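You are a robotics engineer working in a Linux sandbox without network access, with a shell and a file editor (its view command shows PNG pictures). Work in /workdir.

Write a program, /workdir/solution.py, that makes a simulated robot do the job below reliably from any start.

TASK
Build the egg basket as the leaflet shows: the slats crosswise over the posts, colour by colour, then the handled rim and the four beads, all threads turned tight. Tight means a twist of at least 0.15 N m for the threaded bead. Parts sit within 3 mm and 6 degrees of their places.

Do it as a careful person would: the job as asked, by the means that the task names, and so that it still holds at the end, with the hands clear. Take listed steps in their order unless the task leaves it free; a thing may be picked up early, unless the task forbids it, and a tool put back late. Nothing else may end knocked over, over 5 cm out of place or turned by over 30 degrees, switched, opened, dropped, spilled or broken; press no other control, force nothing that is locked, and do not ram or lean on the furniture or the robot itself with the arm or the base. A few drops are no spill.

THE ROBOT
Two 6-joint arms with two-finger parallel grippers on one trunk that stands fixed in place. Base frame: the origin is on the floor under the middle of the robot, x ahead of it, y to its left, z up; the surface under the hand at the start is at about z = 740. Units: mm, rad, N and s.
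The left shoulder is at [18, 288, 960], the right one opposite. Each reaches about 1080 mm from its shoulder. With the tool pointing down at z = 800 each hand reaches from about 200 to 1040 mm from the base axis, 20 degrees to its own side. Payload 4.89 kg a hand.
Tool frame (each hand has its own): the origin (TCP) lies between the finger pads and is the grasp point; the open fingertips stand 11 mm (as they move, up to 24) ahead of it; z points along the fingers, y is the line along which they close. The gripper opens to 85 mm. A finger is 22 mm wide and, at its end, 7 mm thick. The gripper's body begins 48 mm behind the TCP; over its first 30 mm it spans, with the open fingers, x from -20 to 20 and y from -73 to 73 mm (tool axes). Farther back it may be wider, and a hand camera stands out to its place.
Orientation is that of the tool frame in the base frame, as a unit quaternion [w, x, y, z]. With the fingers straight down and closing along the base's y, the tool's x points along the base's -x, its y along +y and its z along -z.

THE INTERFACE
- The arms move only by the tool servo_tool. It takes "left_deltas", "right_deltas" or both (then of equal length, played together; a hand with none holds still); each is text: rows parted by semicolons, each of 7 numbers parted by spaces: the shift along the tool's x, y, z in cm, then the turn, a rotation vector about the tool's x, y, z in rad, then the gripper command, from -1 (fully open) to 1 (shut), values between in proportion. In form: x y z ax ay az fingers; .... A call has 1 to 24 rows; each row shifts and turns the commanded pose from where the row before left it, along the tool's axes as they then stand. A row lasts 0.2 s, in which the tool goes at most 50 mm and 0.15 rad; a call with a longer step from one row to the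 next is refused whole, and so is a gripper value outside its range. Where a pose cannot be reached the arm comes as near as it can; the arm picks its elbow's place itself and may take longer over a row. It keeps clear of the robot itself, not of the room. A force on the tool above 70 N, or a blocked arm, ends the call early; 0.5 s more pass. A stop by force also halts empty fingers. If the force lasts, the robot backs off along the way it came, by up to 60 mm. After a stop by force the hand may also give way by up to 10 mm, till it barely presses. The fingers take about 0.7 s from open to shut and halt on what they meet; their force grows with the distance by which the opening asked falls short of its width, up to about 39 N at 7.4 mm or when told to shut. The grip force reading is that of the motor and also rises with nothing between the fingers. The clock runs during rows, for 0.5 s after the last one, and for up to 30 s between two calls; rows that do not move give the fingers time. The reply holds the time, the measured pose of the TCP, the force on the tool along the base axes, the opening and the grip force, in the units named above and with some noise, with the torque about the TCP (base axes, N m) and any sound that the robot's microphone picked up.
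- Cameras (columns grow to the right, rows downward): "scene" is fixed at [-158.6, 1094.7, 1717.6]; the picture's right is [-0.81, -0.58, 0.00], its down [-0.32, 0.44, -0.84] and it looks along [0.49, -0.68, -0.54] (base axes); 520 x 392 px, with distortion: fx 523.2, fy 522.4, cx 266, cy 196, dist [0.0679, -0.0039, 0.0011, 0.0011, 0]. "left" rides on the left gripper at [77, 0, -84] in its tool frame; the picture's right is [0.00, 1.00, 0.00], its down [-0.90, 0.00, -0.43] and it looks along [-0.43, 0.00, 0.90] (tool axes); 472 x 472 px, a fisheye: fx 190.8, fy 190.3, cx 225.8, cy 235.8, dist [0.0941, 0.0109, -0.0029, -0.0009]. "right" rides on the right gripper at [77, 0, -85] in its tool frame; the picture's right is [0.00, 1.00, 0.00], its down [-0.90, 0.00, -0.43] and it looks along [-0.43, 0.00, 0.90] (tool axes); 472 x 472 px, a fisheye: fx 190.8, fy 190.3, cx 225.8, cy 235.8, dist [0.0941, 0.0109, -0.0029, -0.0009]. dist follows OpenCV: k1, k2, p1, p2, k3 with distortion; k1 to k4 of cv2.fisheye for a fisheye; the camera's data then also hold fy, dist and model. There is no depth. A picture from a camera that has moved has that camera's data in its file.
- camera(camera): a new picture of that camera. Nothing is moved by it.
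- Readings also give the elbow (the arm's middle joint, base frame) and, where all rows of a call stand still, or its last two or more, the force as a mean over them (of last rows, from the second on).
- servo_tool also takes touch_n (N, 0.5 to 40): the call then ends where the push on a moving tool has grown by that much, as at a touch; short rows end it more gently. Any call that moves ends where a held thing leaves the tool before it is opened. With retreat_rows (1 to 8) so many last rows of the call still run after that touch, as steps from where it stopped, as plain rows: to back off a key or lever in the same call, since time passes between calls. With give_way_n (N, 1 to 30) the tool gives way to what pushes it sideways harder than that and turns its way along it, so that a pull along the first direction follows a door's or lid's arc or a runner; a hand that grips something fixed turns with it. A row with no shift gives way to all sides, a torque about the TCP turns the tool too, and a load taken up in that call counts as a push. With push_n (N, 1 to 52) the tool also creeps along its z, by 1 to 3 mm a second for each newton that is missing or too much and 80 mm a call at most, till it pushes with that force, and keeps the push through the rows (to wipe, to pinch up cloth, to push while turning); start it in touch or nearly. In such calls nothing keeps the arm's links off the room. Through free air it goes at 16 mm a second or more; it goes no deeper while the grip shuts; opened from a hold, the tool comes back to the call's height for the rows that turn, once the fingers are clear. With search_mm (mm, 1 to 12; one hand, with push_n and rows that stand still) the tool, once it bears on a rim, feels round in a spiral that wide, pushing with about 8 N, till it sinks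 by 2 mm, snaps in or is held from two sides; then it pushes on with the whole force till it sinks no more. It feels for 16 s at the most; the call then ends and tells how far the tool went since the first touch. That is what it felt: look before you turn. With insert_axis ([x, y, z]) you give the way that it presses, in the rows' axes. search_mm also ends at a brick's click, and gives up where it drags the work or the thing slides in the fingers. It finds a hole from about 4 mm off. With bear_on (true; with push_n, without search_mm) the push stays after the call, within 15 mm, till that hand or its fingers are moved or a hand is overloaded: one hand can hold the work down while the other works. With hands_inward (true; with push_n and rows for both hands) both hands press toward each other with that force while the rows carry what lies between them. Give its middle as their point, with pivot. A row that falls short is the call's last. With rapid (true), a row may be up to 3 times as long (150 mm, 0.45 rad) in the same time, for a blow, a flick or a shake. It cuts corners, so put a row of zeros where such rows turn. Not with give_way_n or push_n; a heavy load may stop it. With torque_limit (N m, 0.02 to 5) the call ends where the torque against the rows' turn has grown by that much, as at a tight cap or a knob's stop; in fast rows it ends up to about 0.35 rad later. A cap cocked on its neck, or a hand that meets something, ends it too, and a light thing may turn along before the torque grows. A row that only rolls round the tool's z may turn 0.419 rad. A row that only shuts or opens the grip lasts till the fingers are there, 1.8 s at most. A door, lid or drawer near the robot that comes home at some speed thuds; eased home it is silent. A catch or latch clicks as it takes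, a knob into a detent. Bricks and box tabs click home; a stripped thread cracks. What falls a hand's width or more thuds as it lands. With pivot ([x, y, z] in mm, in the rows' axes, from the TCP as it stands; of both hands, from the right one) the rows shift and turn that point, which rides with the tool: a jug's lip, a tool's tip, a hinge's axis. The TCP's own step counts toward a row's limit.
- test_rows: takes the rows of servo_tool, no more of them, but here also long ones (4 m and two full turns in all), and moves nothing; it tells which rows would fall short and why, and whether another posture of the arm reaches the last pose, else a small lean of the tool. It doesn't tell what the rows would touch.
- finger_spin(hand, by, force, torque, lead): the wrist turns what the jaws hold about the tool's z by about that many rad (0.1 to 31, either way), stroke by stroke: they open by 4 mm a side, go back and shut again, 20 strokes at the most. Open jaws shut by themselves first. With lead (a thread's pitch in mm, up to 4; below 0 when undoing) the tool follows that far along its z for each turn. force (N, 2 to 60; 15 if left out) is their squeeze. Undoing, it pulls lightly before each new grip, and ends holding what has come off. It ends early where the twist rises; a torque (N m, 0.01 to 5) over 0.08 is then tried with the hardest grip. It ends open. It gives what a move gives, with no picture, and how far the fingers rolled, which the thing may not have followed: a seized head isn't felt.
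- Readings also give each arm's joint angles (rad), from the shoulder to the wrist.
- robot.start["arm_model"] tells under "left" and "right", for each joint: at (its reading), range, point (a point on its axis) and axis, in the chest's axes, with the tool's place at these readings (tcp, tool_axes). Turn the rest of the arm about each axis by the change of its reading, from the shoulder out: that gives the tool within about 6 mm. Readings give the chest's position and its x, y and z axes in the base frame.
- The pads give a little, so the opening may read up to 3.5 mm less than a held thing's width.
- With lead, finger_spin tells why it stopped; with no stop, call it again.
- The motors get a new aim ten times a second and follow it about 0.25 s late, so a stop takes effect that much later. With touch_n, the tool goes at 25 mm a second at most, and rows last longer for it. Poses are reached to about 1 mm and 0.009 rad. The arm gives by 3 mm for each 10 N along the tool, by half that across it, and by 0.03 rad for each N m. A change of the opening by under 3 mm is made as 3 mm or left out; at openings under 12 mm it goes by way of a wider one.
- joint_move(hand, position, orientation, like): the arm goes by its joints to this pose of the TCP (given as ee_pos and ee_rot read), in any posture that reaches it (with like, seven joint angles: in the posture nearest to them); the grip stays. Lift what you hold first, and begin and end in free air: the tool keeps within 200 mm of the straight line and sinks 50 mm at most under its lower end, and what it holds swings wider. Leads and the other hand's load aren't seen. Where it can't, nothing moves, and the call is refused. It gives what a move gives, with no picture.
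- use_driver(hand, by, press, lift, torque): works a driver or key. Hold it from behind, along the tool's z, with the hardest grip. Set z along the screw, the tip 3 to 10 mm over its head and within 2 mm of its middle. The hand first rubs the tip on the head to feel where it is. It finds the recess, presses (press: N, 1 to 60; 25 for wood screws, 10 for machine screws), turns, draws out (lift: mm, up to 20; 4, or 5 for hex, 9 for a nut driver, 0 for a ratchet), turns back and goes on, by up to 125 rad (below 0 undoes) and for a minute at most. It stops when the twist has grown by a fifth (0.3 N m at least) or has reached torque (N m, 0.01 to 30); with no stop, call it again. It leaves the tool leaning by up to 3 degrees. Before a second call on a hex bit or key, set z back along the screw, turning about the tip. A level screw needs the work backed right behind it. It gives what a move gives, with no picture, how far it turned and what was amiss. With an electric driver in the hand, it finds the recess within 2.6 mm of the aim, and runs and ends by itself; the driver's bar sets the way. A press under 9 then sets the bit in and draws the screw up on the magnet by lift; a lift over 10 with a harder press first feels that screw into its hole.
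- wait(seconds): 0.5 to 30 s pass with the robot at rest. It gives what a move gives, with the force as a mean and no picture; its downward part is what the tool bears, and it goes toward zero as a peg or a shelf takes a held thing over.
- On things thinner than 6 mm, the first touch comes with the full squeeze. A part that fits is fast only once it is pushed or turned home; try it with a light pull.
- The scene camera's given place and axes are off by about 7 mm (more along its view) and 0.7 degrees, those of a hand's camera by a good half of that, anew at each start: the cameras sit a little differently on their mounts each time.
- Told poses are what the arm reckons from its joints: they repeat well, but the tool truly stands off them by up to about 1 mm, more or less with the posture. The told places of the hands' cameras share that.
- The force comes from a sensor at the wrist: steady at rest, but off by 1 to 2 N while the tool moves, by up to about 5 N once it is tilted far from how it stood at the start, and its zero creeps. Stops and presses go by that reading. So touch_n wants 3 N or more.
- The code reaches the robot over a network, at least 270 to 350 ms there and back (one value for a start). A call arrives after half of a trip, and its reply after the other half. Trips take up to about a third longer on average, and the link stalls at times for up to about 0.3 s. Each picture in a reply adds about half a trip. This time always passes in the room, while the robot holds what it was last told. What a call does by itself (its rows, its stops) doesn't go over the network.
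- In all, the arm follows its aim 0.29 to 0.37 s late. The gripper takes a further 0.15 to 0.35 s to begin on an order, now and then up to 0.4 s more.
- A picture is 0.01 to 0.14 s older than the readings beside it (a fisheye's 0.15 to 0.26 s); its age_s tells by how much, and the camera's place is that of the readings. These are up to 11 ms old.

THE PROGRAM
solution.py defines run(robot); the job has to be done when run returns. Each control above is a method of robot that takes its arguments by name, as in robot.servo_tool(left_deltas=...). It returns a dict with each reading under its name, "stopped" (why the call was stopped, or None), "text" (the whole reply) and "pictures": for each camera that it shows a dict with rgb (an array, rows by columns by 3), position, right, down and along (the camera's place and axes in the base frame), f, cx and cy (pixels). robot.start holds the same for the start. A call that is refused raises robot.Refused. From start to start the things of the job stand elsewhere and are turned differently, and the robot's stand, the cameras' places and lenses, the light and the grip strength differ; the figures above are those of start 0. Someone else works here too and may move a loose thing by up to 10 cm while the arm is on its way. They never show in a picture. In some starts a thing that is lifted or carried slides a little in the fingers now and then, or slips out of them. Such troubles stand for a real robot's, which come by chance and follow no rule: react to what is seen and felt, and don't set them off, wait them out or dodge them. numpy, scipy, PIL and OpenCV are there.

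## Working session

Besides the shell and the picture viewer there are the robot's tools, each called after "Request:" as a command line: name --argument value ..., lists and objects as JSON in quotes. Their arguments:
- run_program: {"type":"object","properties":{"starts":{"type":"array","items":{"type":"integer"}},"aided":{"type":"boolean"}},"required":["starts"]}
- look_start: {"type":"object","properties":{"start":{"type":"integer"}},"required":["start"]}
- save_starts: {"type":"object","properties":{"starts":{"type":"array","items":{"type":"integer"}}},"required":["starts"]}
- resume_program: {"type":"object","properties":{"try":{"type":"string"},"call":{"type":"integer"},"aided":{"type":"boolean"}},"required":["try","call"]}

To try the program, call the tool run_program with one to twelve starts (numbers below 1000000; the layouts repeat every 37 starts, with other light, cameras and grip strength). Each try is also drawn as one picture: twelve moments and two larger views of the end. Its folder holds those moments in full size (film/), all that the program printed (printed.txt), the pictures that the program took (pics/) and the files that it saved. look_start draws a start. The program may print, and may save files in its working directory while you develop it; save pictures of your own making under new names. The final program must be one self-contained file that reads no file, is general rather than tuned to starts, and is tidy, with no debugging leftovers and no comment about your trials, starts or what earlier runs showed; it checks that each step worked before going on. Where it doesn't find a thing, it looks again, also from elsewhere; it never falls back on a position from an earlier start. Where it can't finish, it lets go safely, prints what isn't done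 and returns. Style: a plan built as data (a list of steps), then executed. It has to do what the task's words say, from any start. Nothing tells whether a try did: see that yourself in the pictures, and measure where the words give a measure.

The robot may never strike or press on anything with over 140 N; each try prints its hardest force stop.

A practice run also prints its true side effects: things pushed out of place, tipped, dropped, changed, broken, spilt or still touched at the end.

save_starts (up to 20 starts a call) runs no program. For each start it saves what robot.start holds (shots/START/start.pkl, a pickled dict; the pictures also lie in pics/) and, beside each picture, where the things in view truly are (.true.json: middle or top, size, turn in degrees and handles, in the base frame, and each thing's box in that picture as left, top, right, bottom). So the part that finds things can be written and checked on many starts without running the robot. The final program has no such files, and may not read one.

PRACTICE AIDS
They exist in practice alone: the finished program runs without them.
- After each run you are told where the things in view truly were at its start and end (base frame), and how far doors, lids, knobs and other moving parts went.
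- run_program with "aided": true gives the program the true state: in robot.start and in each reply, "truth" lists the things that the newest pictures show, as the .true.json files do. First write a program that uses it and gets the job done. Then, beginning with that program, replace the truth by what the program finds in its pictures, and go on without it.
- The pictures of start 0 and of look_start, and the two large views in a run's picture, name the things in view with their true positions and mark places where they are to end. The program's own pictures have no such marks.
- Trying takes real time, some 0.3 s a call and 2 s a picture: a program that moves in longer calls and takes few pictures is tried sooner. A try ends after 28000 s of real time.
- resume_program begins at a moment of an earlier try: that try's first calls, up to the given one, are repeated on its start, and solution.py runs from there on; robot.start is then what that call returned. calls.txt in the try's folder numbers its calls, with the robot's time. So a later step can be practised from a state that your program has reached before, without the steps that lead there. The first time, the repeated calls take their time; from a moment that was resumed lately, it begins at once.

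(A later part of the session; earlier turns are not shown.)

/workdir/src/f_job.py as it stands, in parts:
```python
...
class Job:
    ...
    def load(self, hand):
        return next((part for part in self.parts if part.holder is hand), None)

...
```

```bash
cd /workdir && cat src/b_fitting.py src/c_finding.py src/e_grasps.py x_spy.py
```

```text
# ---------------------------------------------------------------- pictures and outline fitting

class View:
    """One picture of a hand's fisheye camera."""

    def __init__(self, picture, hand):
        self.hand = hand
        self.lens = picture
        self.light = ((np.asarray(picture["rgb"]) / 255.0) ** 2.2).astype(np.float32)
        self.told = camera_pose(picture)
        self.tool = self.told @ inverse(hand.mount)
        self.fingers = finger_blocks(hand.opening)

    @property
    def camera(self):
        return self.told @ twist(self.hand.mount_error)

    def project(self, points):
        camera = self.camera
        x, y, z = np.moveaxis((points - camera[:3, 3]) @ camera[:3, :3], -1, 0)
        off_axis = np.hypot(x, y) + 1e-9
        angle = np.arctan2(off_axis, z)
        bent = np.polyval([*self.lens["dist"][3::-1], 1], np.minimum(angle, 1.5) ** 2)
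        scale = angle * bent / off_axis
        return np.stack([self.lens["f"] * scale * x + self.lens["cx"],
                         self.lens["fy"] * scale * y + self.lens["cy"]], -1)

    def sample(self, pixels):
        pixels = pixels.astype(np.float32)
        return cv2.remap(self.light, pixels[..., 0], pixels[..., 1], cv2.INTER_CUBIC)

    def in_field(self, pixels):
        size = np.array(self.light.shape[1::-1])
        from_axis = length(pixels - (self.lens["cx"], self.lens["cy"]))
        return (from_axis < 0.47 * size.min()) & ((pixels > 4) & (pixels < size - 5)).all(-1)

    def past_fingers(self, points, margin=2.0):
        back = inverse(self.tool)
        points, eye = carry(back, points), carry(back, self.camera[:3, 3])
        return ~np.any([block.hides(points, eye, margin) for block in self.fingers], axis=0)

    def shows(self, part):
        return part.holder is None or part.holder is self.hand


def camera_pose(picture):
    pose = frame(picture["position"])
    axes = np.array([picture["right"], picture["down"], picture["along"]], float).T
    pose[:3, :3] = Rotation.from_matrix(axes).as_matrix()
    return pose


def visible_outline(view, part, parts):
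    """The samples of the part's outline that nothing hides in this view, in the part's frame."""
    place, eye = part.place(view.tool), view.camera[:3, 3]
    samples = np.vstack(part.shape.outline(carry(inverse(place), eye)))
    points = carry(place, samples[:, :3])
    seen = view.in_field(view.project(points)) & view.past_fingers(points)
    for other in {part, *parts}:
        if view.shows(other) and seen.any():
            back = inverse(other.place(view.tool))
            own_points, own_eye = carry(back, points), carry(back, eye)
            margin = -0.3 if other.base is not None and other is not part else 1.0
            for block in other.shape.blocks:
                hidden = block.hides(own_points, own_eye, margin)
                seen &= ~hidden | ((other is part) & (samples[:, 7] == block.group))
    return samples[seen]


def find_edges(view, pixels, normals, reach):
    """For each pixel, the offset along its normal to the best edge nearby, and its contrast."""
    steps = np.arange(-reach - 1.5, reach + 1.51, 0.25)
    line = pixels[:, None] + steps[None, :, None] * normals[:, None]
    sideways = (normals[:, ::-1] * (-1, 1))[:, None]
    profile = sum(view.sample(line + k * sideways) for k in (-0.8, 0, 0.8)) / 3
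    slope = 4 * gaussian_filter1d(profile, 2.0, axis=1, order=1)
    slope = length(slope / np.sqrt(np.abs(profile.mean(1, keepdims=True)) + 0.01))
    peak = np.zeros(slope.shape, bool)
    peak[:, 5:-5] = (slope[:, 5:-5] >= slope[:, 4:-6]) & (slope[:, 5:-5] > slope[:, 6:-4])
    best = np.clip((slope * peak * np.exp(-0.5 * (steps / reach) ** 2)).argmax(1), 1, len(steps) - 2)
    before, at, after = (slope[np.arange(len(best)), best + k] for k in (-1, 0, 1))
    offset = steps[best] + 0.125 * np.clip((before - after) / (before - 2 * at + after - 1e-9), -1, 1)
    return offset, at * peak.any(1)


class Match:
    """A part's outline samples in one view, paired with the edges found there."""
    FAINT, CLEAR = 0.025, 0.08

    def __init__(self, view, part, parts, reach):
        self.view, self.part = view, part
        samples = visible_outline(view, part, parts)
        self.points, self.count = samples[:, :3], len(samples)
        if self.count:
            pixels = self.pixels(self.points)
            tangents = unit(self.pixels(self.points + 0.1 * samples[:, 3:6]) - pixels)
            self.normals = tangents[:, ::-1] * (1, -1)
            offset, contrast = find_edges(view, pixels, self.normals, reach)
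            self.edges = pixels + offset[:, None] * self.normals
            self.found = contrast > self.FAINT
            self.weight = samples[:, 6] * self.found * np.minimum(contrast / self.CLEAR, 1)

    def pixels(self, points):
        return self.view.project(carry(self.part.place(self.view.tool), points))

    def misses(self):
        return ((self.pixels(self.points) - self.edges) * self.normals).sum(1)


def agreement(views, part, parts, tolerance=0.8):
    """The share of the visible outline of a part, and of all seated on it, that lies on an edge."""
    group = [part] + [other for other in parts if other.base is part]
    matches = [m for m in (Match(view, member, parts, 1.5) for view in views for member in group) if m.count]
    hits = sum((m.found & (np.abs(m.misses()) < tolerance)).sum() for m in matches)
    return hits / max(sum(m.count for m in matches), 12)


def fit(views, slack, parts, reaches=(4.0, 2.5, 1.5, 1.2), hand=None):
    """Moves the parts in `slack` until their outlines lie on the edges in the views.

    `slack` gives the likely error of each part's three shifts and three turns: in the tool's
    axes for a held part, else in its own. Parts seated on a base move with it.
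    With `hand`, the mounting error of that hand's camera is fitted as well.
    """
    free = list(slack)
    first = [part.pose for part in free]
    spread = np.concatenate([slack[part] for part in free] + [MOUNT_SLACK] * (hand is not None))
    first_error = None if hand is None else hand.mount_error
    riders = [part for part in parts if part.base in slack and part not in slack]

    def assume(values):
        for k, (part, pose) in enumerate(zip(free, first)):
            change = twist(values[6 * k:6 * k + 6])
            part.pose = pose @ change if part.holder is None else change @ pose
        if hand is not None:
            hand.mount_error = first_error + values[-6:]

    values, live = np.zeros(len(spread)), np.flatnonzero(spread)
    for reach in reaches:
        matches = [Match(view, part, parts, reach) for view in views for part in free + riders
                   if view.shows(part)]
        matches = [m for m in matches if m.count]
        if not matches:
            return
        trust = np.concatenate([m.weight * (0.4 if m.part in riders else 1.0) for m in matches])

        def misses(at):
            assume(at)
            return np.concatenate([m.misses() for m in matches])

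        now = misses(values)
        slopes = np.stack([(misses(values + 1e-3 * spread * (np.arange(len(spread)) == k)) - now) * 1e3
                           for k in live], 1)
        start = values[live] / spread[live]
        step, scale = np.zeros(len(live)), 0.25 * reach
        for _ in range(8):
            weight = trust ** 2 / (scale ** 2 + (now + slopes @ step) ** 2)
            normal = slopes.T @ (weight[:, None] * slopes) + np.eye(len(live))
            step = -np.linalg.solve(normal, slopes.T @ (weight * now) + start)
        values[live] += step * spread[live]
        assume(values)


MOUNT_SLACK = np.array([4.0, 4.0, 4.0, 0.008, 0.008, 0.008])
ON_TABLE = np.array([5.0, 5.0, 0.3, 0.0, 0.0, 0.08])


# ---------------------------------------------------------------- finding parts by colour

CELL = 3.0
GRID = np.stack(np.meshgrid(np.arange(210, 1200, CELL), np.arange(-600, 600, CELL), indexing="ij"), -1)
HUES = {"green": (85, 165), "yellow": (39, 72), "pink": (295, 356), "blue": (195, 245), "wood": (18, 56)}


def disc(diameter):
    return cv2.getStructuringElement(cv2.MORPH_ELLIPSE, (int(diameter / CELL) | 1,) * 2)


def level_points(points, height):
    return np.concatenate([points, np.full((*points.shape[:-1], 1), height)], -1)


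def stencils(shape, pose):
    """Averaging kernels for the inside of a footprint and for a band round it."""
    steps = np.arange(-38, 39) * CELL
    cells = level_points(np.stack(np.meshgrid(steps, steps, indexing="ij"), -1), pose[2, 3] + 4.0)
    distance = np.min([b.distance(carry(inverse(pose), cells)) for b in shape.blocks if b.group == 0], axis=0)
    masks = distance < 0, (distance > 7) & (distance < 16)
    return [(mask / mask.sum()).astype(np.float32) for mask in masks]


class Survey:
    """Plans of the table, merged from several views, that tell each spot's colour."""

    def __init__(self, views, table):
        self.views, self.table = views, table
        self.plans = {}

    def plan(self, height=6.0):
        """For each colour, the share of the views that show it at each cell of this level."""
        if height not in self.plans:
            cells = level_points(GRID, self.table + height)
            sums, total = dict.fromkeys([*HUES, "white", "table"], 0.0), 1e-9
            for view in self.views:
                pixels = view.project(cells)
                seen = view.in_field(pixels) & view.past_fingers(cells.reshape(-1, 3), 4.0).reshape(GRID.shape[:2])
                weight = seen * (300 / length(cells - view.camera[:3, 3])) ** 4
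                total = total + weight
                for colour, mask in colour_masks(view.sample(pixels), weight).items():
                    sums[colour] = sums[colour] + weight * mask
            self.plans[height] = {colour: (sums[colour] / total).astype(np.float32) for colour in sums}
        return self.plans[height]

    def candidates(self, pieces, period, count, least=0.35):
        """The likeliest poses of a group of pieces, each a shape, a colour and a pose in the group."""
        best, best_yaw = np.zeros(GRID.shape[:2]), np.zeros(GRID.shape[:2])
        for yaw in np.arange(0, period + 1e-3, np.radians(5)):
            score = 0.0
            for shape, colour, pose in pieces:
                inside, band = stencils(shape, flat(0, 0, 0, yaw) @ pose)
                score = score + cv2.filter2D(self.plan(pose[2, 3] + 6.0)[colour], -1, inside - band) / len(pieces)
            if len(pieces) == 1:
                score = score * (0.25 + 0.75 * cv2.filter2D(self.plan()["table"], -1, band))
            best_yaw[score > best] = yaw
            best = np.maximum(best, score)
        poses = []
        while len(poses) < count and best.max() > least:
            cell = np.unravel_index(best.argmax(), best.shape)
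            poses.append(flat(*GRID[cell], self.table, best_yaw[cell]))
            best[pieces[0][0].gap(poses[-1], GRID) < 10] = 0
        return poses

    def foreign(self, parts):
        """How deep each cell lies in anything that is neither bare table nor a part; below 0 outside."""
        covered = cv2.medianBlur((self.plan()["table"] < 0.55).astype(np.uint8), 3)
        for part in parts:
            covered[part.shape.gap(part.place(), GRID) < (35 if part.base else 14)] = 0
        covered = cv2.morphologyEx(cv2.morphologyEx(covered, cv2.MORPH_CLOSE, disc(26)), cv2.MORPH_OPEN, disc(44))
        inward, outward = (cv2.distanceTransform(mask, cv2.DIST_L2, 5) for mask in (covered, 1 - covered))
        return CELL * (inward - outward)

    def grain_is_crosswise(self, board):
        """Whether the wood's stripes run along the y axis of this pose."""
        steps = np.arange(-42.0, 42.1, 1.0)
        patch = carry(board, level_points(np.stack(np.meshgrid(steps, steps, indexing="ij"), -1), BOARD_TOP))
        stripes = np.zeros(2)
        for view in self.views:
            pixels = view.project(patch)
            if view.in_field(pixels).all() and view.past_fingers(patch.reshape(-1, 3)).all():
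                shade = np.log(np.abs(view.sample(pixels)[..., 2]) + 0.01)
                for axis in (0, 1):
                    profile = np.median(shade, axis)
                    stripes[axis] += np.abs(profile - gaussian_filter1d(profile, 6.0)).mean()
        return stripes[1] > stripes[0]


def colour_masks(light, weight):
    """Sorts the cells of one view by colour, with the table's grey as the white balance."""
    near = (weight > 0.25 * weight.max()) & (GRID[..., 0] > 440)
    ratio = (np.maximum(light, 1e-4) / np.median(light[near], axis=0)) ** (1 / 2.2)
    hue, saturation, value = np.moveaxis(cv2.cvtColor(ratio.astype(np.float32), cv2.COLOR_RGB2HSV), -1, 0)
    masks = {colour: (hue > low) & (hue < high) & (saturation > 0.15) & (value > 0.35)
             for colour, (low, high) in HUES.items()}
    smooth = cv2.blur(value, (2, 2))
    ground = cv2.morphologyEx(smooth, cv2.MORPH_OPEN, disc(48))
    masks["white"] = (saturation < 0.15) & (smooth > 1.12 * ground) & (value > 1.05)
    masks["table"] = (saturation < 0.12) & (value > 0.55) & (value < 1.2) & ~masks["white"]
    return masks


# ---------------------------------------------------------------- choosing grasps and places

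@dataclass
class Grasp:
    tool: np.ndarray    # in the part's frame
    width: float
    cost: float
    for_mounting: bool

    @property
    def opening(self):
        return self.width + 18.0


def grasp_at(point, yaw, lean, width, deepest, cost=0.0, mounts=True):
    """Fingers round this point, their tips up to `deepest` past it but clear of the table."""
    depth = min(deepest, (point[2] - 2.0 - 11 * abs(np.sin(lean))) / np.cos(lean))
    tool = pointing_down(*point, yaw, lean) @ frame((0, 0, depth - fingertip(width)))
    return Grasp(tool, width, cost + 3 * abs(lean), mounts and lean == 0)


LEANS = (0.0, 0.2, 0.4, 0.6)
GRASPS = {
    SLAT: [grasp_at((x, 0, 6), 0, lean, 18, 3.7, abs(x) / 20) for x in (0, 22, -22) for lean in LEANS[:3]],
    BEAD: [grasp_at((0, 0, 12), 0, lean, 26, 5.0) for lean in LEANS],
    RIM: [grasp_at((0, 0, 96), 0, lean, 16, 12.0) for lean in LEANS[:3]]
    + [grasp_at((POST, y, 4), yaw, lean, 22, 2.5, 1.0, False)
       for y, yaw in ((-19, PI / 2), (19, -PI / 2)) for lean in LEANS[1:]],
    BOARD: [grasp_at((POST, y, 40), np.arctan2(y, POST) + side + skew, lean, 8, 22.0, 2 * abs(skew))
            for y in (POST, -POST) for side in (PI / 2, -PI / 2) for skew in (0, 0.45, -0.45) for lean in LEANS[:2]],
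}


def alike_poses(shape, pose):
    """The poses that put a part in the same place."""
    count = 12 if shape is BEAD else 2
    return [pose @ flat(0, 0, 0, 2 * PI * k / count) for k in range(count)]


def gripper_blocks(opening):
    return finger_blocks(opening) + [CAMERA_BLOCK]


def gripper_corners(opening):
    return np.vstack([block.points(1000.0) for block in gripper_blocks(opening)])


def clearance(tool, opening, points):
    near = carry(inverse(tool), points[length(points - tool[:3, 3]) < 190])
    return min([100.0] + [block.distance(near).min() for block in gripper_blocks(opening) if len(near)])


def strain(hand, tool):
    """How awkward a pose is for the arm; infinite if it cannot take it."""
    spare, roll = hand.spare_reach(tool), abs(hand.roll(tool))
    if spare < 10 or roll > 2.4 or hand.side * tool[1, 3] < -200 or tool[2, 2] > -0.5 or abs(tool[2, 1]) > 0.1:
        return np.inf
    return 0.2 * roll ** 2 + max(0.0, 1 - spare / 60) - hand.side * tool[1, 3] / 500


@dataclass
class Transfer:
    """A way to take a part from one pose to another."""
    hand: Hand
    part: Part
    grasp: Grasp
    start: np.ndarray
    goal: np.ndarray
    cost: float


class Table:
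    """The table with what is known to be on it."""

    def __init__(self, height):
        self.height = height
        self.parts = []
        self.foreign = None

    def obstacles(self, without=None):
        return np.vstack([np.empty((0, 3))] + [part.points() for part in self.parts
                                               if part.holder is None and part is not without])

    def backdrop(self):
        """The face of what stands behind the parts, taken to lean back as the leaflet does."""
        cells, depth = GRID[::2, ::2], self.foreign[::2, ::2]
        face = (depth > 0) & (depth < 130) & (cells[..., 0] > 600)
        return np.column_stack([cells[face], self.height + 2 * depth[face]])

    def crowding(self, tool, grasp, obstacles, backdrop):
        """How tight it is round the open gripper; infinite if it would touch."""
        if carry(tool, gripper_corners(grasp.width))[:, 2].min() < self.height + 1.0:
            return np.inf
        room = min(clearance(backed(tool, by), grasp.opening, obstacles) for by in (0, 30, 60))
        if room < 2.5:
            return np.inf
        return max(0.0, 8 - room) / 2 + max(0.0, 12 - clearance(tool, grasp.opening, backdrop)) / 4

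    def best_transfer(self, hands, part, goals, mounting):
        """The least awkward way to bring the part to one of the goals, or None."""
        others, backdrop = self.obstacles(part), self.backdrop()

        def best_of(hand, grasp, poses, crowded):
            best = (np.inf, None)
            for cost, pose in sorted(((strain(hand, pose @ grasp.tool), pose) for pose in poses), key=lambda c: c[0]):
                if cost < best[0] and crowded:
                    obstacles = np.vstack([others, carry(pose, part.shape.points)])
                    cost += self.crowding(pose @ grasp.tool, grasp, obstacles, backdrop)
                best = min(best, (cost, pose), key=lambda c: c[0])
            return best

        transfers = []
        for hand, grasp in product(hands, GRASPS[part.shape]):
            if grasp.for_mounting or not mounting:
                taking, start = best_of(hand, grasp, alike_poses(part.shape, part.pose), True)
                if np.isfinite(taking):
                    leaving, goal = best_of(hand, grasp, goals, not mounting)
                    if np.isfinite(leaving):
                        transfers.append(Transfer(hand, part, grasp, start, goal, grasp.cost + taking + leaving))
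        return min(transfers, key=lambda transfer: transfer.cost, default=None)

    def free_places(self, part, allowed, home, yaws, room):
        """Free poses for the part among the allowed cells, those with room and near home first."""
        allowed = allowed & (self.foreign < -part.shape.half.max() - 30)
        spots = GRID[::5, ::5][allowed[::5, ::5]]
        others = np.unique(np.round(self.obstacles(part)[:, :2] / 6) * 6, axis=0)
        places = []
        for spot, yaw in product(spots, yaws):
            pose = flat(*spot, self.height, yaw)
            gap = part.shape.gap(pose, others).min(initial=room)
            if gap > 10:
                places.append((8 * (room - gap) + length(spot - home) + 150 * abs(yaw - yaws[0]), pose))
        if not places:
            raise Trouble(f"there is no free place for the {part}")
        return [pose for _, pose in sorted(places, key=lambda place: place[0])]


import pickle, traceback
_D=open('diag.txt','w'); _R=[None]
def brief(T): return '(%.1f %.1f %.1f|%s)'%(*T[:3,3],' '.join('%.1f'%v for v in np.degrees(turn_of(T))))
def diag(*a): print('[%d %.0f]'%(len(_R[0].log),_R[0].t),*a,file=_D,flush=True)
class Spy:
    def __init__(s,robot): s.r=robot; s.start=robot.start; s.Refused=robot.Refused; s.log=[]; s.t=0; _R[0]=s; s.states={}
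    def __getattr__(s,n):
        f=getattr(s.r,n)
        def g(**k):
            o=f(**k); s.t=o.get('t',s.t)
            c=dict(o); c['pictures']={a:{x:y for x,y in p.items() if x!='rgb'} for a,p in o.get('pictures',{}).items()}
            s.log.append((n,k,c))
            if o.get('stopped'): diag('  stop',o['stopped'][:90])
            extra=[l for l in o['text'].split('\n') if l and not l.startswith(('left','right','chest','t:','stopped','taken'))]
            if extra: diag('  TEXT',extra)
            return o
        return g
def _wrap(name,after):
    f=getattr(Job,name)
    def g(self,*a,**k):
        try: r=f(self,*a,**k)
        except Trouble as e:
            if not getattr(e,'told',0): e.told=1; diag('TROUBLE in',name,':',e)
            raise
        m=after(self,r,*a)
        if m: diag(' ',name,m)
        return r
    setattr(Job,name,g)
_ag=agreement; _last=[0]
def agreement(*a,**k):
    _last.append(_ag(*a,**k)); return _last[-1]
_wrap('refine',lambda j,r,v,p,*a: len(v)==1 and '%s %.2f %s'%(p,r,brief(p.pose)))
_wrap('find_parts',lambda j,r: ' '.join('%s(%.0f %.0f)'%(p.colour[:2],*p.pose[:2,3]) for p in j.parts if p.base is None)+' ag '+' '.join('%.2f'%_ag(j.views,p,j.parts) for p in j.parts if p.base is None))
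_wrap('sketch_parts',lambda j,r: str(len(j.parts)))
_wrap('feel_table',lambda j,r: '%.2f'%j.table.height)
_wrap('calibrate',lambda j,r,h: '%s %.2f'%(h.mount_error.round(4),_last[-1]))
_wrap('take',lambda j,r,t: '%s %s w%.1f f%s in %s'%(t.hand.name,t.part,t.hand.opening,t.hand.force,brief(t.part.pose)))
_wrap('sight',lambda j,r,h,p,*a: '%s %s'%(brief(p.pose),np.round(_last[-2:],2)))
_wrap('check_seated',lambda j,r,h,p: '%.2f'%_last[-1])
_wrap('tighten',lambda j,r,h,s: '%s %s roll %.2f turns %s'%(h.name,h.torque,turn_of(inverse(s)@h.pose)[2],np.round(list(j.turns.values()),1)))
_wrap('check_basket',lambda j,r: '%s %s'%([round(b.pose[2,3],1) for b in j.turns],np.round(_last[-5:],2)))
for _n in('put_on','set_down','screw_down','mount','relocate','place_board','recover','survey'): _wrap(_n,lambda *a:None)
_lg=Job.let_go
def _let_go(j,h,p,pose,base=None):
    diag('  let_go',p,'off',brief(inverse(pose if base is None else base.pose@pose)@p.place()),h.force); _lg(j,h,p,pose,base)
Job.let_go=_let_go
def _state(j):
    P=j.parts
    return dict(err=[h.mount_error for h in j.hands],aim=[h.aim for h in j.hands],asked=[h.asked for h in j.hands],height=j.table.height,foreign=None if j.table.foreign is None else j.table.foreign.astype(np.float16),
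        parts=[(p.shape.name,p.colour,p.pose.copy(),p.base is not None,j.turns.get(p)) for p in P],surveys=j.surveys,board=j.board is not None)
_co=Job.carry_out
def _carry_out(j,step,*a):
    diag('STEP',step.name); _R[0].states[len(_R[0].log)]=(step.name,_state(j))
    if STOP_AT and step.name.startswith(STOP_AT): return False
    return _co(j,step,*a)
Job.carry_out=_carry_out
STOP_AT=None
_run=run
def run(robot):
    robot=Spy(robot); pickle.dump({k:v for k,v in robot.start.items()},open('start.pkl','wb'))
    try: _run(robot)
    except Exception: diag(traceback.format_exc()); raise
    finally: pickle.dump((robot.log,robot.states),open('log2.pkl','wb'))
```

```bash
cd /workdir && ls runs/012_start2 && cut -c1-200 runs/012_start2/diag.txt | sed -n '1,400p' | awk '/STEP|TROUBLE|tighten|stop|check_basket|find_parts|refine wood|TEXT/' | cut -c1-170
```

```text
calls.txt
diag.txt
film
film.png
log2.pkl
pics
printed.txt
solution.py
start.pkl
[0 0] STEP look over the table
[14 24] STEP feel the table's height
[18 45]   stop stopped in row 16 (left hand): the force on the tool changed by as much as was asked; the 
[19 47] STEP check the left camera
[29 66] STEP check the right camera
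[40 91] STEP find the parts
[40 91]   find_parts wo(887 35) gr(610 73) gr(698 -320) ye(714 -107) ye(691 309) pi(779 -220) pi(712 160) wh(907 263) bl(819 -82) bl(935 -233) bl(898 -119) bl(951 -79) ag
[40 91] STEP set the floor board in place
[43 105]   refine wood board 0.96 (888.2 36.4 739.8|-0.0 -0.0 -172.7)
[45 109]   refine wood board 0.98 (888.3 36.5 739.8|-0.0 -0.0 -172.6)
[50 127]   stop stopped in row 24 (left hand): the force on the tool changed by as much as was asked; the 
[53 131]   refine wood board 0.92 (480.9 74.0 739.8|0.0 0.0 179.9)
[53 131] STEP lay the first green slat
[64 157]   refine wood board 0.90 (481.0 73.8 739.8|0.0 0.0 -0.1)
[66 160]   refine wood board 1.00 (481.4 73.9 739.8|0.0 0.0 -0.3)
[68 167]   stop stopped in row 18 (right hand): the force on the tool changed by as much as was asked; the
[72 173]   refine wood board 0.82 (481.2 73.5 739.8|0.0 0.0 -0.2)
[72 173] STEP lay the second green slat
[83 201]   refine wood board 0.89 (481.6 73.3 739.8|0.0 0.0 0.7)
[85 204]   refine wood board 0.94 (481.5 73.3 739.8|0.0 0.0 0.6)
[87 211]   stop stopped in row 17 (left hand): the force on the tool changed by as much as was asked; the 
[91 216]   refine wood board 0.57 (480.2 74.3 739.8|0.0 0.0 -1.5)
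[93 219]   refine wood board 0.84 (481.4 72.4 739.8|0.0 0.0 1.0)
[93 219] STEP lay the first yellow slat
[103 242]   refine wood board 0.82 (481.1 71.9 739.8|0.0 0.0 1.3)
[105 245]   refine wood board 0.74 (481.1 71.9 739.8|0.0 0.0 1.3)
[107 249]   stop stopped in row 6 (left hand): the force on the tool changed by as much as was asked; the c
[110 255]   stop stopped in row 11 (left hand): the force on the tool changed by as much as was asked; the 
[114 261]   refine wood board 0.82 (481.4 71.8 739.8|0.0 0.0 1.7)
[114 261] STEP lay the second yellow slat
[119 274] TROUBLE in take : the yellow slat is not where it was
[136 304]   find_parts wo(482 71) ye(790 -157) pi(713 160) pi(779 -220) wh(907 263) bl(818 -81) bl(899 -119) bl(934 -233) bl(951 -78) ag 0.81 0.94 0.96 0.94 0.89 0.93 0.8
[146 331]   refine wood board 0.95 (480.3 71.5 739.8|0.0 0.0 1.3)
[148 334]   refine wood board 0.93 (480.5 71.8 739.8|0.0 0.0 1.4)
[150 340]   stop stopped in row 15 (right hand): the force on the tool changed by as much as was asked; the
[154 346]   refine wood board 0.83 (480.3 71.3 739.8|0.0 0.0 1.1)
[154 346] STEP lay the first pink slat
[165 372]   refine wood board 0.81 (482.0 71.1 739.8|0.0 0.0 1.4)
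[167 375]   refine wood board 0.83 (482.1 71.1 739.8|0.0 0.0 1.5)
[169 380]   stop stopped in row 11 (left hand): the force on the tool changed by as much as was asked; the 
[173 386]   refine wood board 0.80 (482.0 70.8 739.8|0.0 0.0 1.4)
[173 386] STEP lay the second pink slat
[184 412]   refine wood board 0.95 (481.3 70.6 739.8|0.0 0.0 1.4)
[186 415]   refine wood board 0.87 (481.3 71.0 739.8|0.0 0.0 1.4)
[188 420]   stop stopped in row 12 (right hand): the force on the tool changed by as much as was asked; the
[192 426]   refine wood board 0.93 (481.2 70.0 739.8|0.0 0.0 1.7)
[192 426] STEP put on the handled rim
[203 450]   refine wood board 0.90 (482.1 69.6 739.8|0.0 0.0 1.5)
[207 464]   stop stopped in row 9 (left hand): the force on the tool changed by as much as was asked; the c
[211 469]   refine wood board 0.71 (481.5 69.4 739.8|0.0 0.0 1.6)
[211 469] STEP start the near left bead
[222 500]   refine wood board 0.75 (481.9 69.3 739.8|0.0 0.0 1.5)
[231 516]   refine wood board 0.68 (482.0 70.4 739.8|0.0 0.0 1.3)
[231 516] STEP start the far right bead
[241 545]   refine wood board 0.80 (481.3 69.6 739.8|0.0 0.0 1.3)
[245 553]   stop stopped in row 8 (right hand): the force on the tool changed by as much as was asked; the 
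[250 561]   refine wood board 0.73 (482.0 68.5 739.8|0.0 0.0 1.3)
[250 561] STEP start the far left bead
[260 588]   refine wood board 0.79 (482.2 68.6 739.8|0.0 0.0 1.2)
[269 604]   refine wood board 0.71 (482.3 70.2 739.8|0.0 0.0 1.0)
[269 604] STEP start the near right bead
[279 637]   stop stopped in row 11 (right hand): the force on the tool changed by as much as was asked; the
[292 667]   refine wood board 0.58 (483.5 71.1 739.8|0.0 0.0 -0.1)
[296 674]   stop stopped in row 4 (right hand): the force on the tool changed by as much as was asked; the 
[300 679]   stop stopped in row 4 (right hand): the force on the tool changed by as much as was asked; the 
[304 684]   stop stopped in row 4 (right hand): the force on the tool changed by as much as was asked; the 
[308 690]   stop stopped in row 3 (right hand): the force on the tool changed by as much as was asked; the 
[312 696]   stop stopped in row 5 (right hand): the force on the tool changed by as much as was asked; the 
[316 701]   stop stopped in row 5 (right hand): the force on the tool changed by as much as was asked; the 
[321 709]   refine wood board 0.67 (482.3 70.2 739.8|0.0 0.0 1.0)
[321 709] STEP tighten the near left and far right beads
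[325 720]   refine wood board 0.78 (483.4 70.9 739.8|0.0 0.0 0.9)
[329 733]   refine wood board 0.75 (482.7 70.1 739.8|0.0 0.0 1.0)
[338 788]   stop stopped in row 4 (right hand): the torque grew by the amount asked; the commanded pose is 
[350 846]   stop stopped in row 4 (left hand): the torque grew by the amount asked; the commanded pose is n
[355 858]   stop stopped in row 15 (left hand): the torque grew by the amount asked; the commanded pose is 
[355 858]   tighten left [ 0.01  0.26 -0.12] roll 0.85 turns [6.5 3.3 0.  0. ]
[373 908] TROUBLE in tighten : a bead does not get tight
[391 944]   find_parts wo(483 70) ag 0.81
[395 960]   refine wood board 0.80 (484.5 70.7 739.8|0.0 0.0 0.4)
[399 973]   refine wood board 0.73 (483.9 70.4 739.8|0.0 0.0 0.5)
[403 981]   stop stopped in row 4 (left hand): the torque grew by the amount asked; the commanded pose is n
[413 1022]   stop stopped in row 12 (right hand): the torque grew by the amount asked; the commanded pose is
[418 1031]   stop stopped in row 8 (left hand): the torque grew by the amount asked; the commanded pose is n
[418 1031]   tighten left [ 0.02  0.18 -0.17] roll 0.36 turns [6.8 5.6 0.  0. ]
[420 1038]   stop stopped in row 20 (right hand): the torque grew by the amount asked; the commanded pose is
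[420 1038]   tighten right [-0.1  -0.11 -0.09] roll 1.16 turns [6.8 5.6 0.  0. ]
[423 1045] STEP tighten the far left and near right beads
[427 1054]   refine wood board 0.88 (484.4 70.2 739.8|0.0 0.0 -0.5)
[431 1066]   refine wood board 0.82 (483.3 70.6 739.8|0.0 0.0 -0.5)
[445 1170]   stop stopped in row 5 (right hand): the torque grew by the amount asked; the commanded pose is 
[452 1182]   stop stopped in row 3 (left hand): the torque grew by the amount asked; the commanded pose is n
[455 1189]   stop stopped in row 9 (left hand): the torque grew by the amount asked; the commanded pose is n
[455 1189]   tighten left [-0.01  0.21 -0.1 ] roll 0.47 turns [6.8 5.6 6.5 6.2]
[457 1193]   stop stopped in row 10 (right hand): the torque grew by the amount asked; the commanded pose is
[457 1193]   tighten right [-0.07  0.08 -0.11] roll 0.53 turns [6.8 5.6 6.5 6.2]
[460 1200] STEP check the finished basket
[470 1218]   check_basket [np.float64(52.2), np.float64(53.3), np.float64(52.5), np.float64(53.0)] [0.77 0.91 0.92 0.94 0.94]
```

```bash
cd /workdir && cat > show.py <<'EOF'
import pickle,sys,numpy as np
from scipy.spatial.transform import Rotation as R
run,a,b=sys.argv[1],int(sys.argv[2]),int(sys.argv[3])
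log,st=pickle.load(open(f'runs/{run}/log2.pkl','rb'))
def yaw(q):
    m=R.from_quat([*q[1:],q[0]]).as_matrix(); return np.degrees(np.arctan2(-m[0,1],m[1,1]))
for i in range(a,min(b,len(log))+1):
    n,k,c=log[i-1]
    if n!='servo_tool': print(i,n,k); continue
    s=f'{i} t{c["t"]:.0f} '
    for h in('left','right'):
        if h+'_deltas' in k:
            s+=f'| {h[0].upper()}{k[h+"_deltas"].count(";")+1} p{np.round(c[h+"_ee_pos"],1).tolist()} y{yaw(c[h+"_ee_rot"]):.0f} w{c[h+"_grip_width"]} F{c[h+"_wrist_force"]} T{c[h+"_torque"]} '
    print(s.replace(', ',' '),(c['stopped'] or '')[11:34])
EOF
python show.py 012_start2 330 373
```

```text
330 t737 | R4 p[535.6 19.6 825.2] y147 w40.4 F[-0.8 0.7 1.2] T[-0.07 -0.1 0.02]  
331 t739 | L1 p[430.3 122.1 825.0] y-34 w25.6 F[0.7 0.2 0.3] T[-0.01 0.09 0.0]  
332 t740 | R1 p[535.6 19.6 825.3] y147 w25.6 F[-0.2 0.2 1.5] T[-0.03 -0.04 0.0]  
333 t749 | L24 p[429.8 122.0 824.9] y-33 w34.4 F[0.7 0.2 -0.1] T[-0.05 0.1 -0.01] | R24 p[535.4 19.7 825.0] y147 w34.8 F[-0.9 0.6 0.2] T[-0.05 -0.14 0.01]  
334 t758 | L24 p[430.4 121.9 824.7] y-33 w34.0 F[1.2 0.0 -0.7] T[-0.01 0.18 -0.01] | R24 p[535.8 19.7 825.2] y147 w34.4 F[-0.4 0.1 0.7] T[-0.02 -0.04 -0.02]  
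335 t768 | L24 p[430.3 122.1 824.9] y-33 w34.4 F[1.2 0.3 0.0] T[-0.05 0.16 -0.01] | R24 p[535.5 19.2 824.9] y147 w34.0 F[-0.3 1.1 0.9] T[-0.11 -0.05 0.0]  
336 t777 | L24 p[430.2 122.2 824.6] y-34 w34.8 F[1.0 -0.4 0.2] T[0.05 0.15 -0.01] | R24 p[535.4 19.5 825.3] y147 w34.4 F[0.0 0.3 1.0] T[-0.03 0.01 -0.02]  
337 t786 | L24 p[430.2 122.4 825.1] y-33 w34.0 F[0.6 0.2 0.1] T[-0.03 0.1 -0.01] | R24 p[535.7 19.7 825.4] y147 w34.0 F[-0.8 0.7 -0.1] T[-0.09 -0.1 0.01]  
338 t788 | L24 p[430.3 122.3 825.0] y-61 w25.9 F[1.5 0.6 0.1] T[-0.12 0.19 0.01] | R24 p[535.6 18.6 825.7] y119 w25.9 F[0.4 0.7 0.6] T[-0.08 -0.05 -0.02]  row 4 (right hand): the
339 t790 | L1 p[430.3 122.3 825.0] y-60 w34.0 F[0.8 0.3 -0.2] T[-0.05 0.12 -0.01]  
340 t792 | L6 p[430.2 122.3 825.0] y-33 w34.0 F[0.9 0.3 0.7] T[-0.06 0.13 -0.01]  
341 t793 | L1 p[430.2 122.3 825.1] y-33 w25.6 F[0.9 0.3 0.3] T[-0.05 0.14 -0.02]  
342 t795 | R1 p[535.5 18.5 825.7] y120 w34.0 F[-0.3 0.7 0.4] T[-0.09 -0.06 0.0]  
343 t797 | R6 p[535.4 18.5 825.7] y147 w34.0 F[-0.4 1.5 0.3] T[-0.2 -0.03 -0.01]  
344 t798 | R1 p[535.3 18.5 825.8] y147 w25.6 F[-0.6 1.5 0.7] T[-0.23 -0.05 0.0]  
345 t808 | L24 p[429.9 122.6 825.2] y-33 w34.4 F[0.6 0.2 -0.1] T[-0.04 0.09 -0.02]  
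346 t816 | L24 p[429.8 122.7 825.1] y-33 w34.4 F[0.9 0.4 -0.2] T[-0.06 0.13 -0.02]  
347 t825 | L24 p[430.8 122.2 825.2] y-33 w34.8 F[0.5 0.0 0.0] T[-0.02 0.07 -0.02]  
348 t835 | L24 p[430.4 122.6 825.0] y-33 w34.0 F[1.7 0.5 -0.4] T[-0.08 0.25 -0.02]  
349 t844 | L24 p[430.4 122.6 825.0] y-33 w34.0 F[0.9 -0.6 -0.1] T[0.09 0.13 -0.01]  
350 t846 | L24 p[430.3 122.5 824.9] y-53 w25.6 F[-0.5 -0.4 -0.4] T[-0.02 0.0 -0.07]  row 4 (left hand): the 
351 t848 | L1 p[430.3 122.5 824.9] y-52 w34.4 F[0.7 -0.3 -0.6] T[0.04 0.1 -0.01]  
352 t850 | L5 p[430.3 122.5 825.0] y-33 w34.4 F[0.7 -0.3 -0.1] T[0.04 0.09 -0.02]  
353 t851 | L1 p[430.4 122.6 825.0] y-33 w25.9 F[0.8 0.2 0.1] T[-0.01 0.08 -0.02]  
354 t852 | L1 p[430.4 122.6 825.0] y-33 w25.9 F[0.8 0.1 0.1] T[0.0 0.1 -0.02]  
355 t858 | L20 p[430.6 122.7 824.9] y-82 w25.6 F[1.7 -0.2 -0.1] T[0.01 0.26 -0.12]  row 15 (left hand): the
356 t859 | R1 p[535.2 18.5 825.8] y147 w25.6 F[0.0 1.6 0.4] T[-0.15 -0.1 0.01]  
357 t864 | R20 p[535.1 18.8 825.5] y76 w25.6 F[-1.2 0.4 0.3] T[-0.06 -0.16 0.03]  
358 t865 | R1 p[535.1 18.8 825.5] y76 w34.4 F[-1.4 0.6 0.5] T[-0.09 -0.17 0.01]  
359 t868 | R11 p[535.0 19.0 825.6] y147 w34.4 F[-1.4 0.8 1.2] T[-0.1 -0.18 -0.02]  
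360 t870 | R1 p[535.0 19.0 825.7] y147 w25.2 F[-0.9 0.8 0.8] T[-0.08 -0.14 -0.03]  
361 t875 | R20 p[535.0 18.9 825.5] y75 w25.2 F[-0.8 0.7 3.4] T[-0.13 -0.06 0.03]  
362 t876 | R1 p[535.0 18.9 825.4] y75 w34.0 F[-0.5 0.6 0.9] T[-0.07 -0.05 0.01]  
363 t880 | R11 p[534.8 18.8 824.8] y147 w34.0 F[-0.9 -0.1 0.2] T[0.03 -0.12 -0.01]  
364 t881 | R1 p[534.9 18.8 824.9] y147 w25.6 F[-1.0 0.2 0.3] T[0.01 -0.12 0.01]  
365 t886 | R20 p[535.0 18.8 824.7] y75 w25.6 F[0.1 -0.3 0.9] T[0.08 0.01 0.01]  
366 t888 | R1 p[535.0 18.8 824.7] y75 w34.0 F[0.1 0.0 0.9] T[0.02 0.01 0.0]  
367 t891 | R11 p[535.3 19.3 824.9] y147 w34.0 F[-0.2 0.9 0.7] T[-0.12 -0.02 0.01]  
368 t892 | R1 p[535.3 19.1 825.0] y147 w25.6 F[-0.8 0.3 0.7] T[-0.13 -0.04 -0.01]  
369 t897 | R20 p[535.1 19.0 824.8] y75 w25.6 F[-0.8 0.7 -0.4] T[-0.08 -0.11 0.03]  
370 t899 | R1 p[535.0 19.0 824.8] y75 w34.0 F[-0.9 0.9 -0.5] T[-0.09 -0.13 0.02]  
371 t902 | R11 p[535.7 18.3 824.8] y147 w34.0 F[-0.9 0.6 0.7] T[-0.08 -0.12 0.0]  
372 t904 | R1 p[535.7 18.3 824.9] y146 w25.6 F[-0.4 0.5 0.8] T[-0.06 -0.08 -0.01]  
373 t908 | R20 p[535.3 18.3 824.7] y75 w25.6 F[-1.5 0.2 0.5] T[-0.03 -0.17 0.01]  
```

```bash
cd /workdir && for s in 3 4 10; do echo == $s; awk '/STEP tighten/{p=1} p' runs/012_start$s/diag.txt | grep -v 'refine' | sed 's/; the commanded.*//; s/stopped in //; s/the torque grew by the amount asked/TQ/; s/np.float64//g' | cut -c1-150; done; python - <<'EOF'
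import pickle
log,st=pickle.load(open('/workdir/runs/012_start2/log2.pkl','rb'))
n,k,c=log[-3]; print(c.keys())
for n,k,c in log[::-1]:
    if n=='camera': print([t for t in c['truth'] if 'bead' in str(t)][:4]); break
print(log[354][2]['text'])
EOF
```

```text
== 3
[353 748] STEP tighten the near left and far right beads
[375 872]   stop row 5 (left hand): TQ
[382 884]   stop row 4 (right hand): TQ
[387 893]   stop row 7 (left hand): TQ
[387 893]   tighten left [ 0.06 -0.1  -0.11] roll 0.34 turns [6.2 6.5 0.  0. ]
[389 898]   stop row 10 (right hand): TQ
[389 898]   tighten right [ 0.01  0.04 -0.11] roll 0.57 turns [6.2 6.5 0.  0. ]
[392 904] STEP tighten the far left and near right beads
[409 981]   stop row 8 (left hand): TQ
[417 1000]   stop row 5 (right hand): TQ
[438 1056] TROUBLE in tighten : a bead does not get tight
[456 1092]   find_parts wo(513 15) ag 0.61
[470 1149]   stop row 13 (right hand): TQ
[477 1165]   stop row 13 (left hand): TQ
[482 1173]   stop row 3 (left hand): TQ
[482 1173]   tighten left [ 0.09 -0.04 -0.05] roll 0.08 turns [6.2 6.5 5.1 5.6]
[496 1210]   stop row 3 (right hand): TQ
[496 1210]   tighten right [ 0.15 -0.03 -0.18] roll 0.04 turns [6.2 6.5 5.1 5.6]
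[499 1216] STEP check the finished basket
[509 1233]   check_basket [(52.9), (53.0), (52.4), (53.1)] [0.73 0.91 0.89 0.87 0.95]
== 4
[388 886] STEP tighten the near left and far right beads
[401 927]   stop row 3 (left hand): TQ
[417 1027]   stop row 20 (right hand): TQ
[438 1084] TROUBLE in tighten : a bead does not get tight
[456 1123]   find_parts wo(579 -0) ag 0.79
[468 1161]   stop row 3 (right hand): TQ
[478 1201]   stop row 8 (left hand): TQ
[499 1258] TROUBLE in tighten : a bead does not get tight
[517 1297]   find_parts wo(578 1) ag 0.82
[529 1334]   stop row 3 (right hand): TQ
[538 1370]   stop row 20 (left hand): TQ
[543 1381]   stop row 12 (left hand): TQ
[543 1381]   tighten left [ 0.01 -0.17 -0.25] roll 0.65 turns [5.1 7.1 0.  0. ]
[545 1386]   stop row 6 (right hand): TQ
[545 1386]   tighten right [ 0.03 -0.02 -0.21] roll 0.32 turns [5.1 7.1 0.  0. ]
[548 1393] STEP tighten the far left and near right beads
[561 1435]   stop row 8 (right hand): TQ
[574 1502]   stop row 8 (left hand): TQ
[595 1559] TROUBLE in tighten : a bead does not get tight
[613 1596]   find_parts wo(579 2) ag 0.78
[626 1643]   stop row 5 (left hand): TQ
[640 1721]   stop row 3 (right hand): TQ
[645 1728]   stop row 3 (left hand): TQ
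[645 1728]   tighten left [-0.04 -0.21 -0.3 ] roll 0.11 turns [5.1 7.1 5.6 6.2]
[659 1766]   stop row 3 (right hand): TQ
[659 1766]   tighten right [-0.03 -0.02 -0.16] roll 0.05 turns [5.1 7.1 5.6 6.2]
[662 1773] STEP check the finished basket
[672 1792]   check_basket [(52.4), (51.8), (51.9), (52.1)] [0.74 0.94 0.87 0.87 0.81]
== 10
[298 665] STEP tighten the near left and far right beads
[320 797]   stop row 13 (right hand): TQ
[327 811]   stop row 4 (left hand): TQ
[332 824]   stop row 16 (left hand): TQ
[332 824]   tighten left [ 0.09  0.02 -0.12] roll 0.90 turns [6.5 6.2 0.  0. ]
[334 828]   stop row 6 (right hand): TQ
[334 828]   tighten right [-0.09 -0.1  -0.03] roll 0.31 turns [6.5 6.2 0.  0. ]
[337 835] STEP tighten the far left and near right beads
[359 965]   stop row 21 (right hand): TQ
[366 977]   stop row 3 (left hand): TQ
[369 982]   stop row 10 (left hand): TQ
[369 982]   tighten left [ 0.12  0.05 -0.2 ] roll 0.46 turns [6.5 6.2 6.5 6.2]
[371 988]   stop row 13 (right hand): TQ
[371 988]   tighten right [-0.06  0.   -0.05] roll 0.75 turns [6.5 6.2 6.5 6.2]
[374 995] STEP check the finished basket
[384 1015]   check_basket [(52.3), (52.2), (52.2), (52.3)] [0.77 0.93 0.98 0.92 0.95]
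dict_keys(['stopped', 'text', 't', 'left_ee_pos', 'left_ee_rot', 'left_wrist_force', 'left_mean force', 'left_torque', 'left_grip_width', 'left_gripper_force', 'left_joint angles', 'left_elbow', 'right_ee_pos', 'right_ee_rot', 'right_wrist_force', 'right_mean force', 'right_torque', 'right_grip_width', 'right_gripper_force', 'right_joint angles', 'right_elbow', "left joints allow a turn about the tool's z of", 'chest position', 'chest axes', 'truth', 'pictures'])
[{'name': 'threaded bead', 'centre': [433.0, 123.0, 805.0], 'size': [26.0, 26.0, 24.0], 'yaw': 89.0, 'tilt': 0, 'foot_top_z': [793.0, 816.0]}, {'name': 'threaded bead', 'centre': [537.0, 120.0, 805.0], 'size': [26.0, 26.0, 24.0], 'yaw': 152.0, 'tilt': 0, 'foot_top_z': [793.0, 816.0]}, {'name': 'threaded bead', 'centre': [534.0, 16.0, 805.0], 'size': [26.0, 26.0, 24.0], 'yaw': -135.0, 'tilt': 0, 'foot_top_z': [793.0, 816.0]}, {'name': 'threaded bead', 'centre': [430.0, 19.0, 805.0], 'size': [26.0, 26.0, 24.0], 'yaw': -69.0, 'tilt': 0, 'foot_top_z': [793.0, 816.0]}]
t: 857.9
left_ee_pos: [430.6, 122.7, 824.9]
left_ee_rot: [0.002, 0.658, 0.753, 0.001]
left_wrist_force: [1.7, -0.2, -0.1]
left_torque: [0.01, 0.26, -0.12]
left_grip_width: 25.6
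left_gripper_force: 32.9
left_joint angles: [0.389, 0.257, 0.0, 2.203, 2.464, 1.571, -1.049]
left_elbow: [157.0, 372.0, 1371.0]
right_ee_pos: [535.2, 18.6, 825.8]
right_ee_rot: [-0.001, 0.959, -0.284, -0.002]
right_wrist_force: [-0.3, 1.8, 0.3]
right_torque: [-0.18, -0.05, 0.01]
right_grip_width: 25.6
right_gripper_force: 32.4
right_joint angles: [0.534, 0.572, 0.0, 1.688, 2.26, 1.566, -2.032]
right_elbow: [254.9, -297.0, 1316.9]
left joints allow a turn about the tool's z of: [1.92, -4.014]
chest position: [0.1, 0.2, 960.2]
chest axes: [[1.0, 0.0, 0.0], [0.0, 1.0, 0.0], [0.0, 0.0, 1.0]]
stopped in row 15 (left hand): the torque grew by the amount asked; the commanded pose is now the measured one
```

```bash
cd /workdir && python show.py 012_start3 470 497 | cut -c1-210; python show.py 012_start4 640 660 | cut -c1-210
```

```text
470 t1149 | L24 p[567.7 66.0 824.7] y-146 w34.8 F[-0.1 -0.8 0.8] T[0.09 -0.03 0.0] | R24 p[461.4 -36.4 824.2] y34 w34.1 F[0.4 0.4 -0.1] T[-0.06 0.05 -0.01]  row 13 (right hand): th
471 t1150 | L1 p[567.7 66.0 824.7] y-146 w34.8 F[0.3 -0.8 1.0] T[0.09 0.04 0.01]  
472 t1153 | L11 p[567.5 65.9 824.7] y-75 w34.8 F[0.2 -0.7 1.0] T[0.09 0.04 0.03]  
473 t1155 | L1 p[567.5 65.9 824.8] y-75 w25.7 F[0.4 -0.4 1.1] T[0.04 0.05 0.01]  
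474 t1156 | R1 p[461.4 -36.4 824.2] y34 w34.1 F[0.3 0.4 0.4] T[-0.06 0.05 -0.02]  
475 t1159 | R11 p[461.2 -36.5 824.1] y105 w34.1 F[-0.1 -0.4 -0.5] T[0.07 -0.02 -0.01]  
476 t1160 | R1 p[461.1 -36.5 824.2] y105 w25.9 F[-0.5 -0.7 -0.7] T[0.09 -0.01 -0.02]  
477 t1165 | L24 p[567.5 66.0 824.7] y-135 w34.3 F[0.2 -0.4 0.9] T[0.03 0.04 0.02]  row 13 (left hand): the
478 t1166 | L1 p[567.5 66.0 824.7] y-135 w34.3 F[0.2 -0.3 0.8] T[0.03 0.05 0.02]  
479 t1169 | L10 p[567.3 65.8 824.8] y-75 w34.3 F[0.0 -0.2 0.9] T[0.0 0.01 0.02]  
480 t1170 | L1 p[567.5 66.0 824.9] y-75 w25.7 F[0.7 0.3 1.2] T[0.07 -0.05 0.0]  
481 t1172 | L1 p[567.5 66.0 824.9] y-75 w25.7 F[1.0 0.5 1.2] T[0.02 -0.03 0.01]  
482 t1173 | L20 p[567.8 65.7 824.9] y-80 w25.7 F[-0.2 -0.5 0.7] T[0.09 -0.04 -0.05]  row 3 (left hand): the 
483 t1174 | R1 p[461.0 -36.3 824.2] y105 w25.9 F[0.2 -0.9 -0.6] T[0.07 0.0 0.0]  
484 t1179 | R20 p[461.3 -36.4 824.0] y34 w25.9 F[-0.1 0.1 0.2] T[-0.02 -0.03 0.0]  
485 t1181 | R1 p[461.2 -36.4 824.0] y34 w34.1 F[0.2 0.5 0.4] T[-0.09 0.03 -0.01]  
486 t1184 | R11 p[461.3 -36.4 824.0] y105 w34.1 F[-0.5 -0.2 -0.1] T[0.03 -0.06 0.0]  
487 t1186 | R1 p[461.2 -36.4 824.1] y105 w25.9 F[-0.9 -0.4 0.4] T[0.05 -0.03 -0.01]  
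488 t1190 | R20 p[461.2 -36.5 823.9] y34 w25.9 F[0.3 0.0 0.7] T[0.01 0.04 -0.01]  
489 t1192 | R1 p[461.2 -36.5 823.9] y34 w34.1 F[0.2 0.0 0.5] T[0.01 0.03 -0.01]  
490 t1195 | R11 p[461.3 -36.4 823.8] y105 w34.1 F[0.3 -0.7 -0.4] T[0.08 0.04 -0.02]  
491 t1197 | R1 p[461.2 -36.4 823.9] y105 w25.9 F[-0.6 -0.6 0.2] T[0.08 -0.02 0.02]  
492 t1202 | R20 p[460.9 -36.3 823.7] y34 w25.7 F[-0.1 -0.3 -0.8] T[0.08 0.03 0.14]  
493 t1204 | R1 p[460.9 -36.3 823.7] y34 w34.3 F[0.2 -0.6 -0.6] T[0.09 0.02 0.01]  
494 t1207 | R11 p[461.0 -36.3 824.0] y105 w34.3 F[0.0 -0.3 0.2] T[0.04 0.0 -0.03]  
495 t1208 | R1 p[461.0 -36.3 824.1] y105 w25.7 F[-0.2 -0.5 0.7] T[0.06 -0.02 -0.02]  
496 t1210 | R20 p[461.0 -36.3 824.1] y103 w25.7 F[0.2 -1.0 -0.2] T[0.15 -0.03 -0.18]  row 3 (right hand): the
497 t1211 | L1 p[567.5 65.6 824.6] y-79 w38.4 F[-0.3 -0.2 0.6] T[0.01 -0.02 0.01] | R1 p[461.0 -36.2 824.1] y103 w38.4 F[-0.2 -1.1 0.0] T[0.14 -0.03 -0.01]  
640 t1721 | R24 p[521.1 -44.6 824.5] y92 w25.6 F[1.2 0.6 -0.6] T[-0.07 0.08 0.01]  row 3 (right hand): the
641 t1722 | R1 p[521.1 -44.6 824.5] y93 w34.4 F[0.7 -0.2 -0.5] T[0.02 0.07 0.01]  
642 t1724 | R3 p[521.1 -44.6 824.5] y100 w34.4 F[0.6 0.2 -0.8] T[-0.03 0.06 0.01]  
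643 t1726 | R1 p[521.1 -44.6 824.6] y100 w25.6 F[1.0 0.3 -0.7] T[-0.04 0.11 0.0]  
644 t1727 | L1 p[636.3 48.5 824.5] y-79 w26.0 F[-1.0 -0.1 0.1] T[-0.03 -0.12 0.02]  
645 t1728 | L20 p[636.5 48.5 824.6] y-86 w26.0 F[-2.0 1.1 0.1] T[-0.04 -0.21 -0.3]  row 3 (left hand): the 
646 t1730 | R1 p[521.1 -44.6 824.6] y100 w25.6 F[1.7 -1.1 -0.9] T[-0.08 0.09 -0.02]  
647 t1735 | R20 p[520.8 -44.6 824.4] y29 w25.6 F[0.2 0.0 -0.6] T[0.01 0.08 0.04]  
648 t1736 | R1 p[520.8 -44.6 824.4] y29 w34.8 F[0.4 0.0 -0.4] T[-0.01 0.05 0.02]  
649 t1740 | R11 p[520.9 -44.6 824.4] y100 w34.8 F[0.8 0.3 -1.3] T[-0.03 0.09 0.01]  
650 t1741 | R1 p[521.1 -44.4 824.6] y100 w25.6 F[1.6 0.9 -0.7] T[-0.03 0.06 0.0]  
651 t1746 | R20 p[520.8 -44.2 824.4] y29 w25.6 F[0.6 0.0 -0.1] T[0.02 0.07 0.03]  
652 t1748 | R1 p[520.9 -44.2 824.4] y29 w34.8 F[0.5 0.1 -0.1] T[-0.02 0.04 0.0]  
653 t1751 | R11 p[520.9 -44.2 824.5] y100 w34.8 F[1.0 0.0 0.0] T[-0.01 0.12 0.0]  
654 t1753 | R1 p[521.0 -44.1 824.6] y100 w25.6 F[1.4 0.5 -0.1] T[-0.02 0.1 0.02]  
655 t1758 | R20 p[520.8 -43.5 824.3] y29 w25.3 F[0.4 0.5 -0.8] T[-0.02 0.08 0.17]  
656 t1760 | R1 p[520.8 -43.5 824.3] y28 w34.0 F[0.6 0.3 -0.5] T[-0.04 0.06 0.01]  
657 t1763 | R11 p[521.0 -44.5 824.4] y99 w34.0 F[0.6 0.2 -0.1] T[-0.01 0.06 0.01]  
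658 t1765 | R1 p[520.9 -44.5 824.5] y99 w25.6 F[0.4 -0.1 0.0] T[-0.01 0.07 0.0]  
659 t1766 | R20 p[521.0 -44.6 824.5] y97 w25.6 F[0.7 -0.6 -0.2] T[-0.03 -0.02 -0.16]  row 3 (right hand): the
660 t1768 | L1 p[636.6 48.4 824.6] y-86 w37.6 F[-1.0 0.0 -0.7] T[-0.02 -0.14 -0.02] | R1 p[521.1 -44.6 824.5] y97 w38.0 F[0.7 -0.1 -0.4] T[0.0 0.08 0.0]  
```

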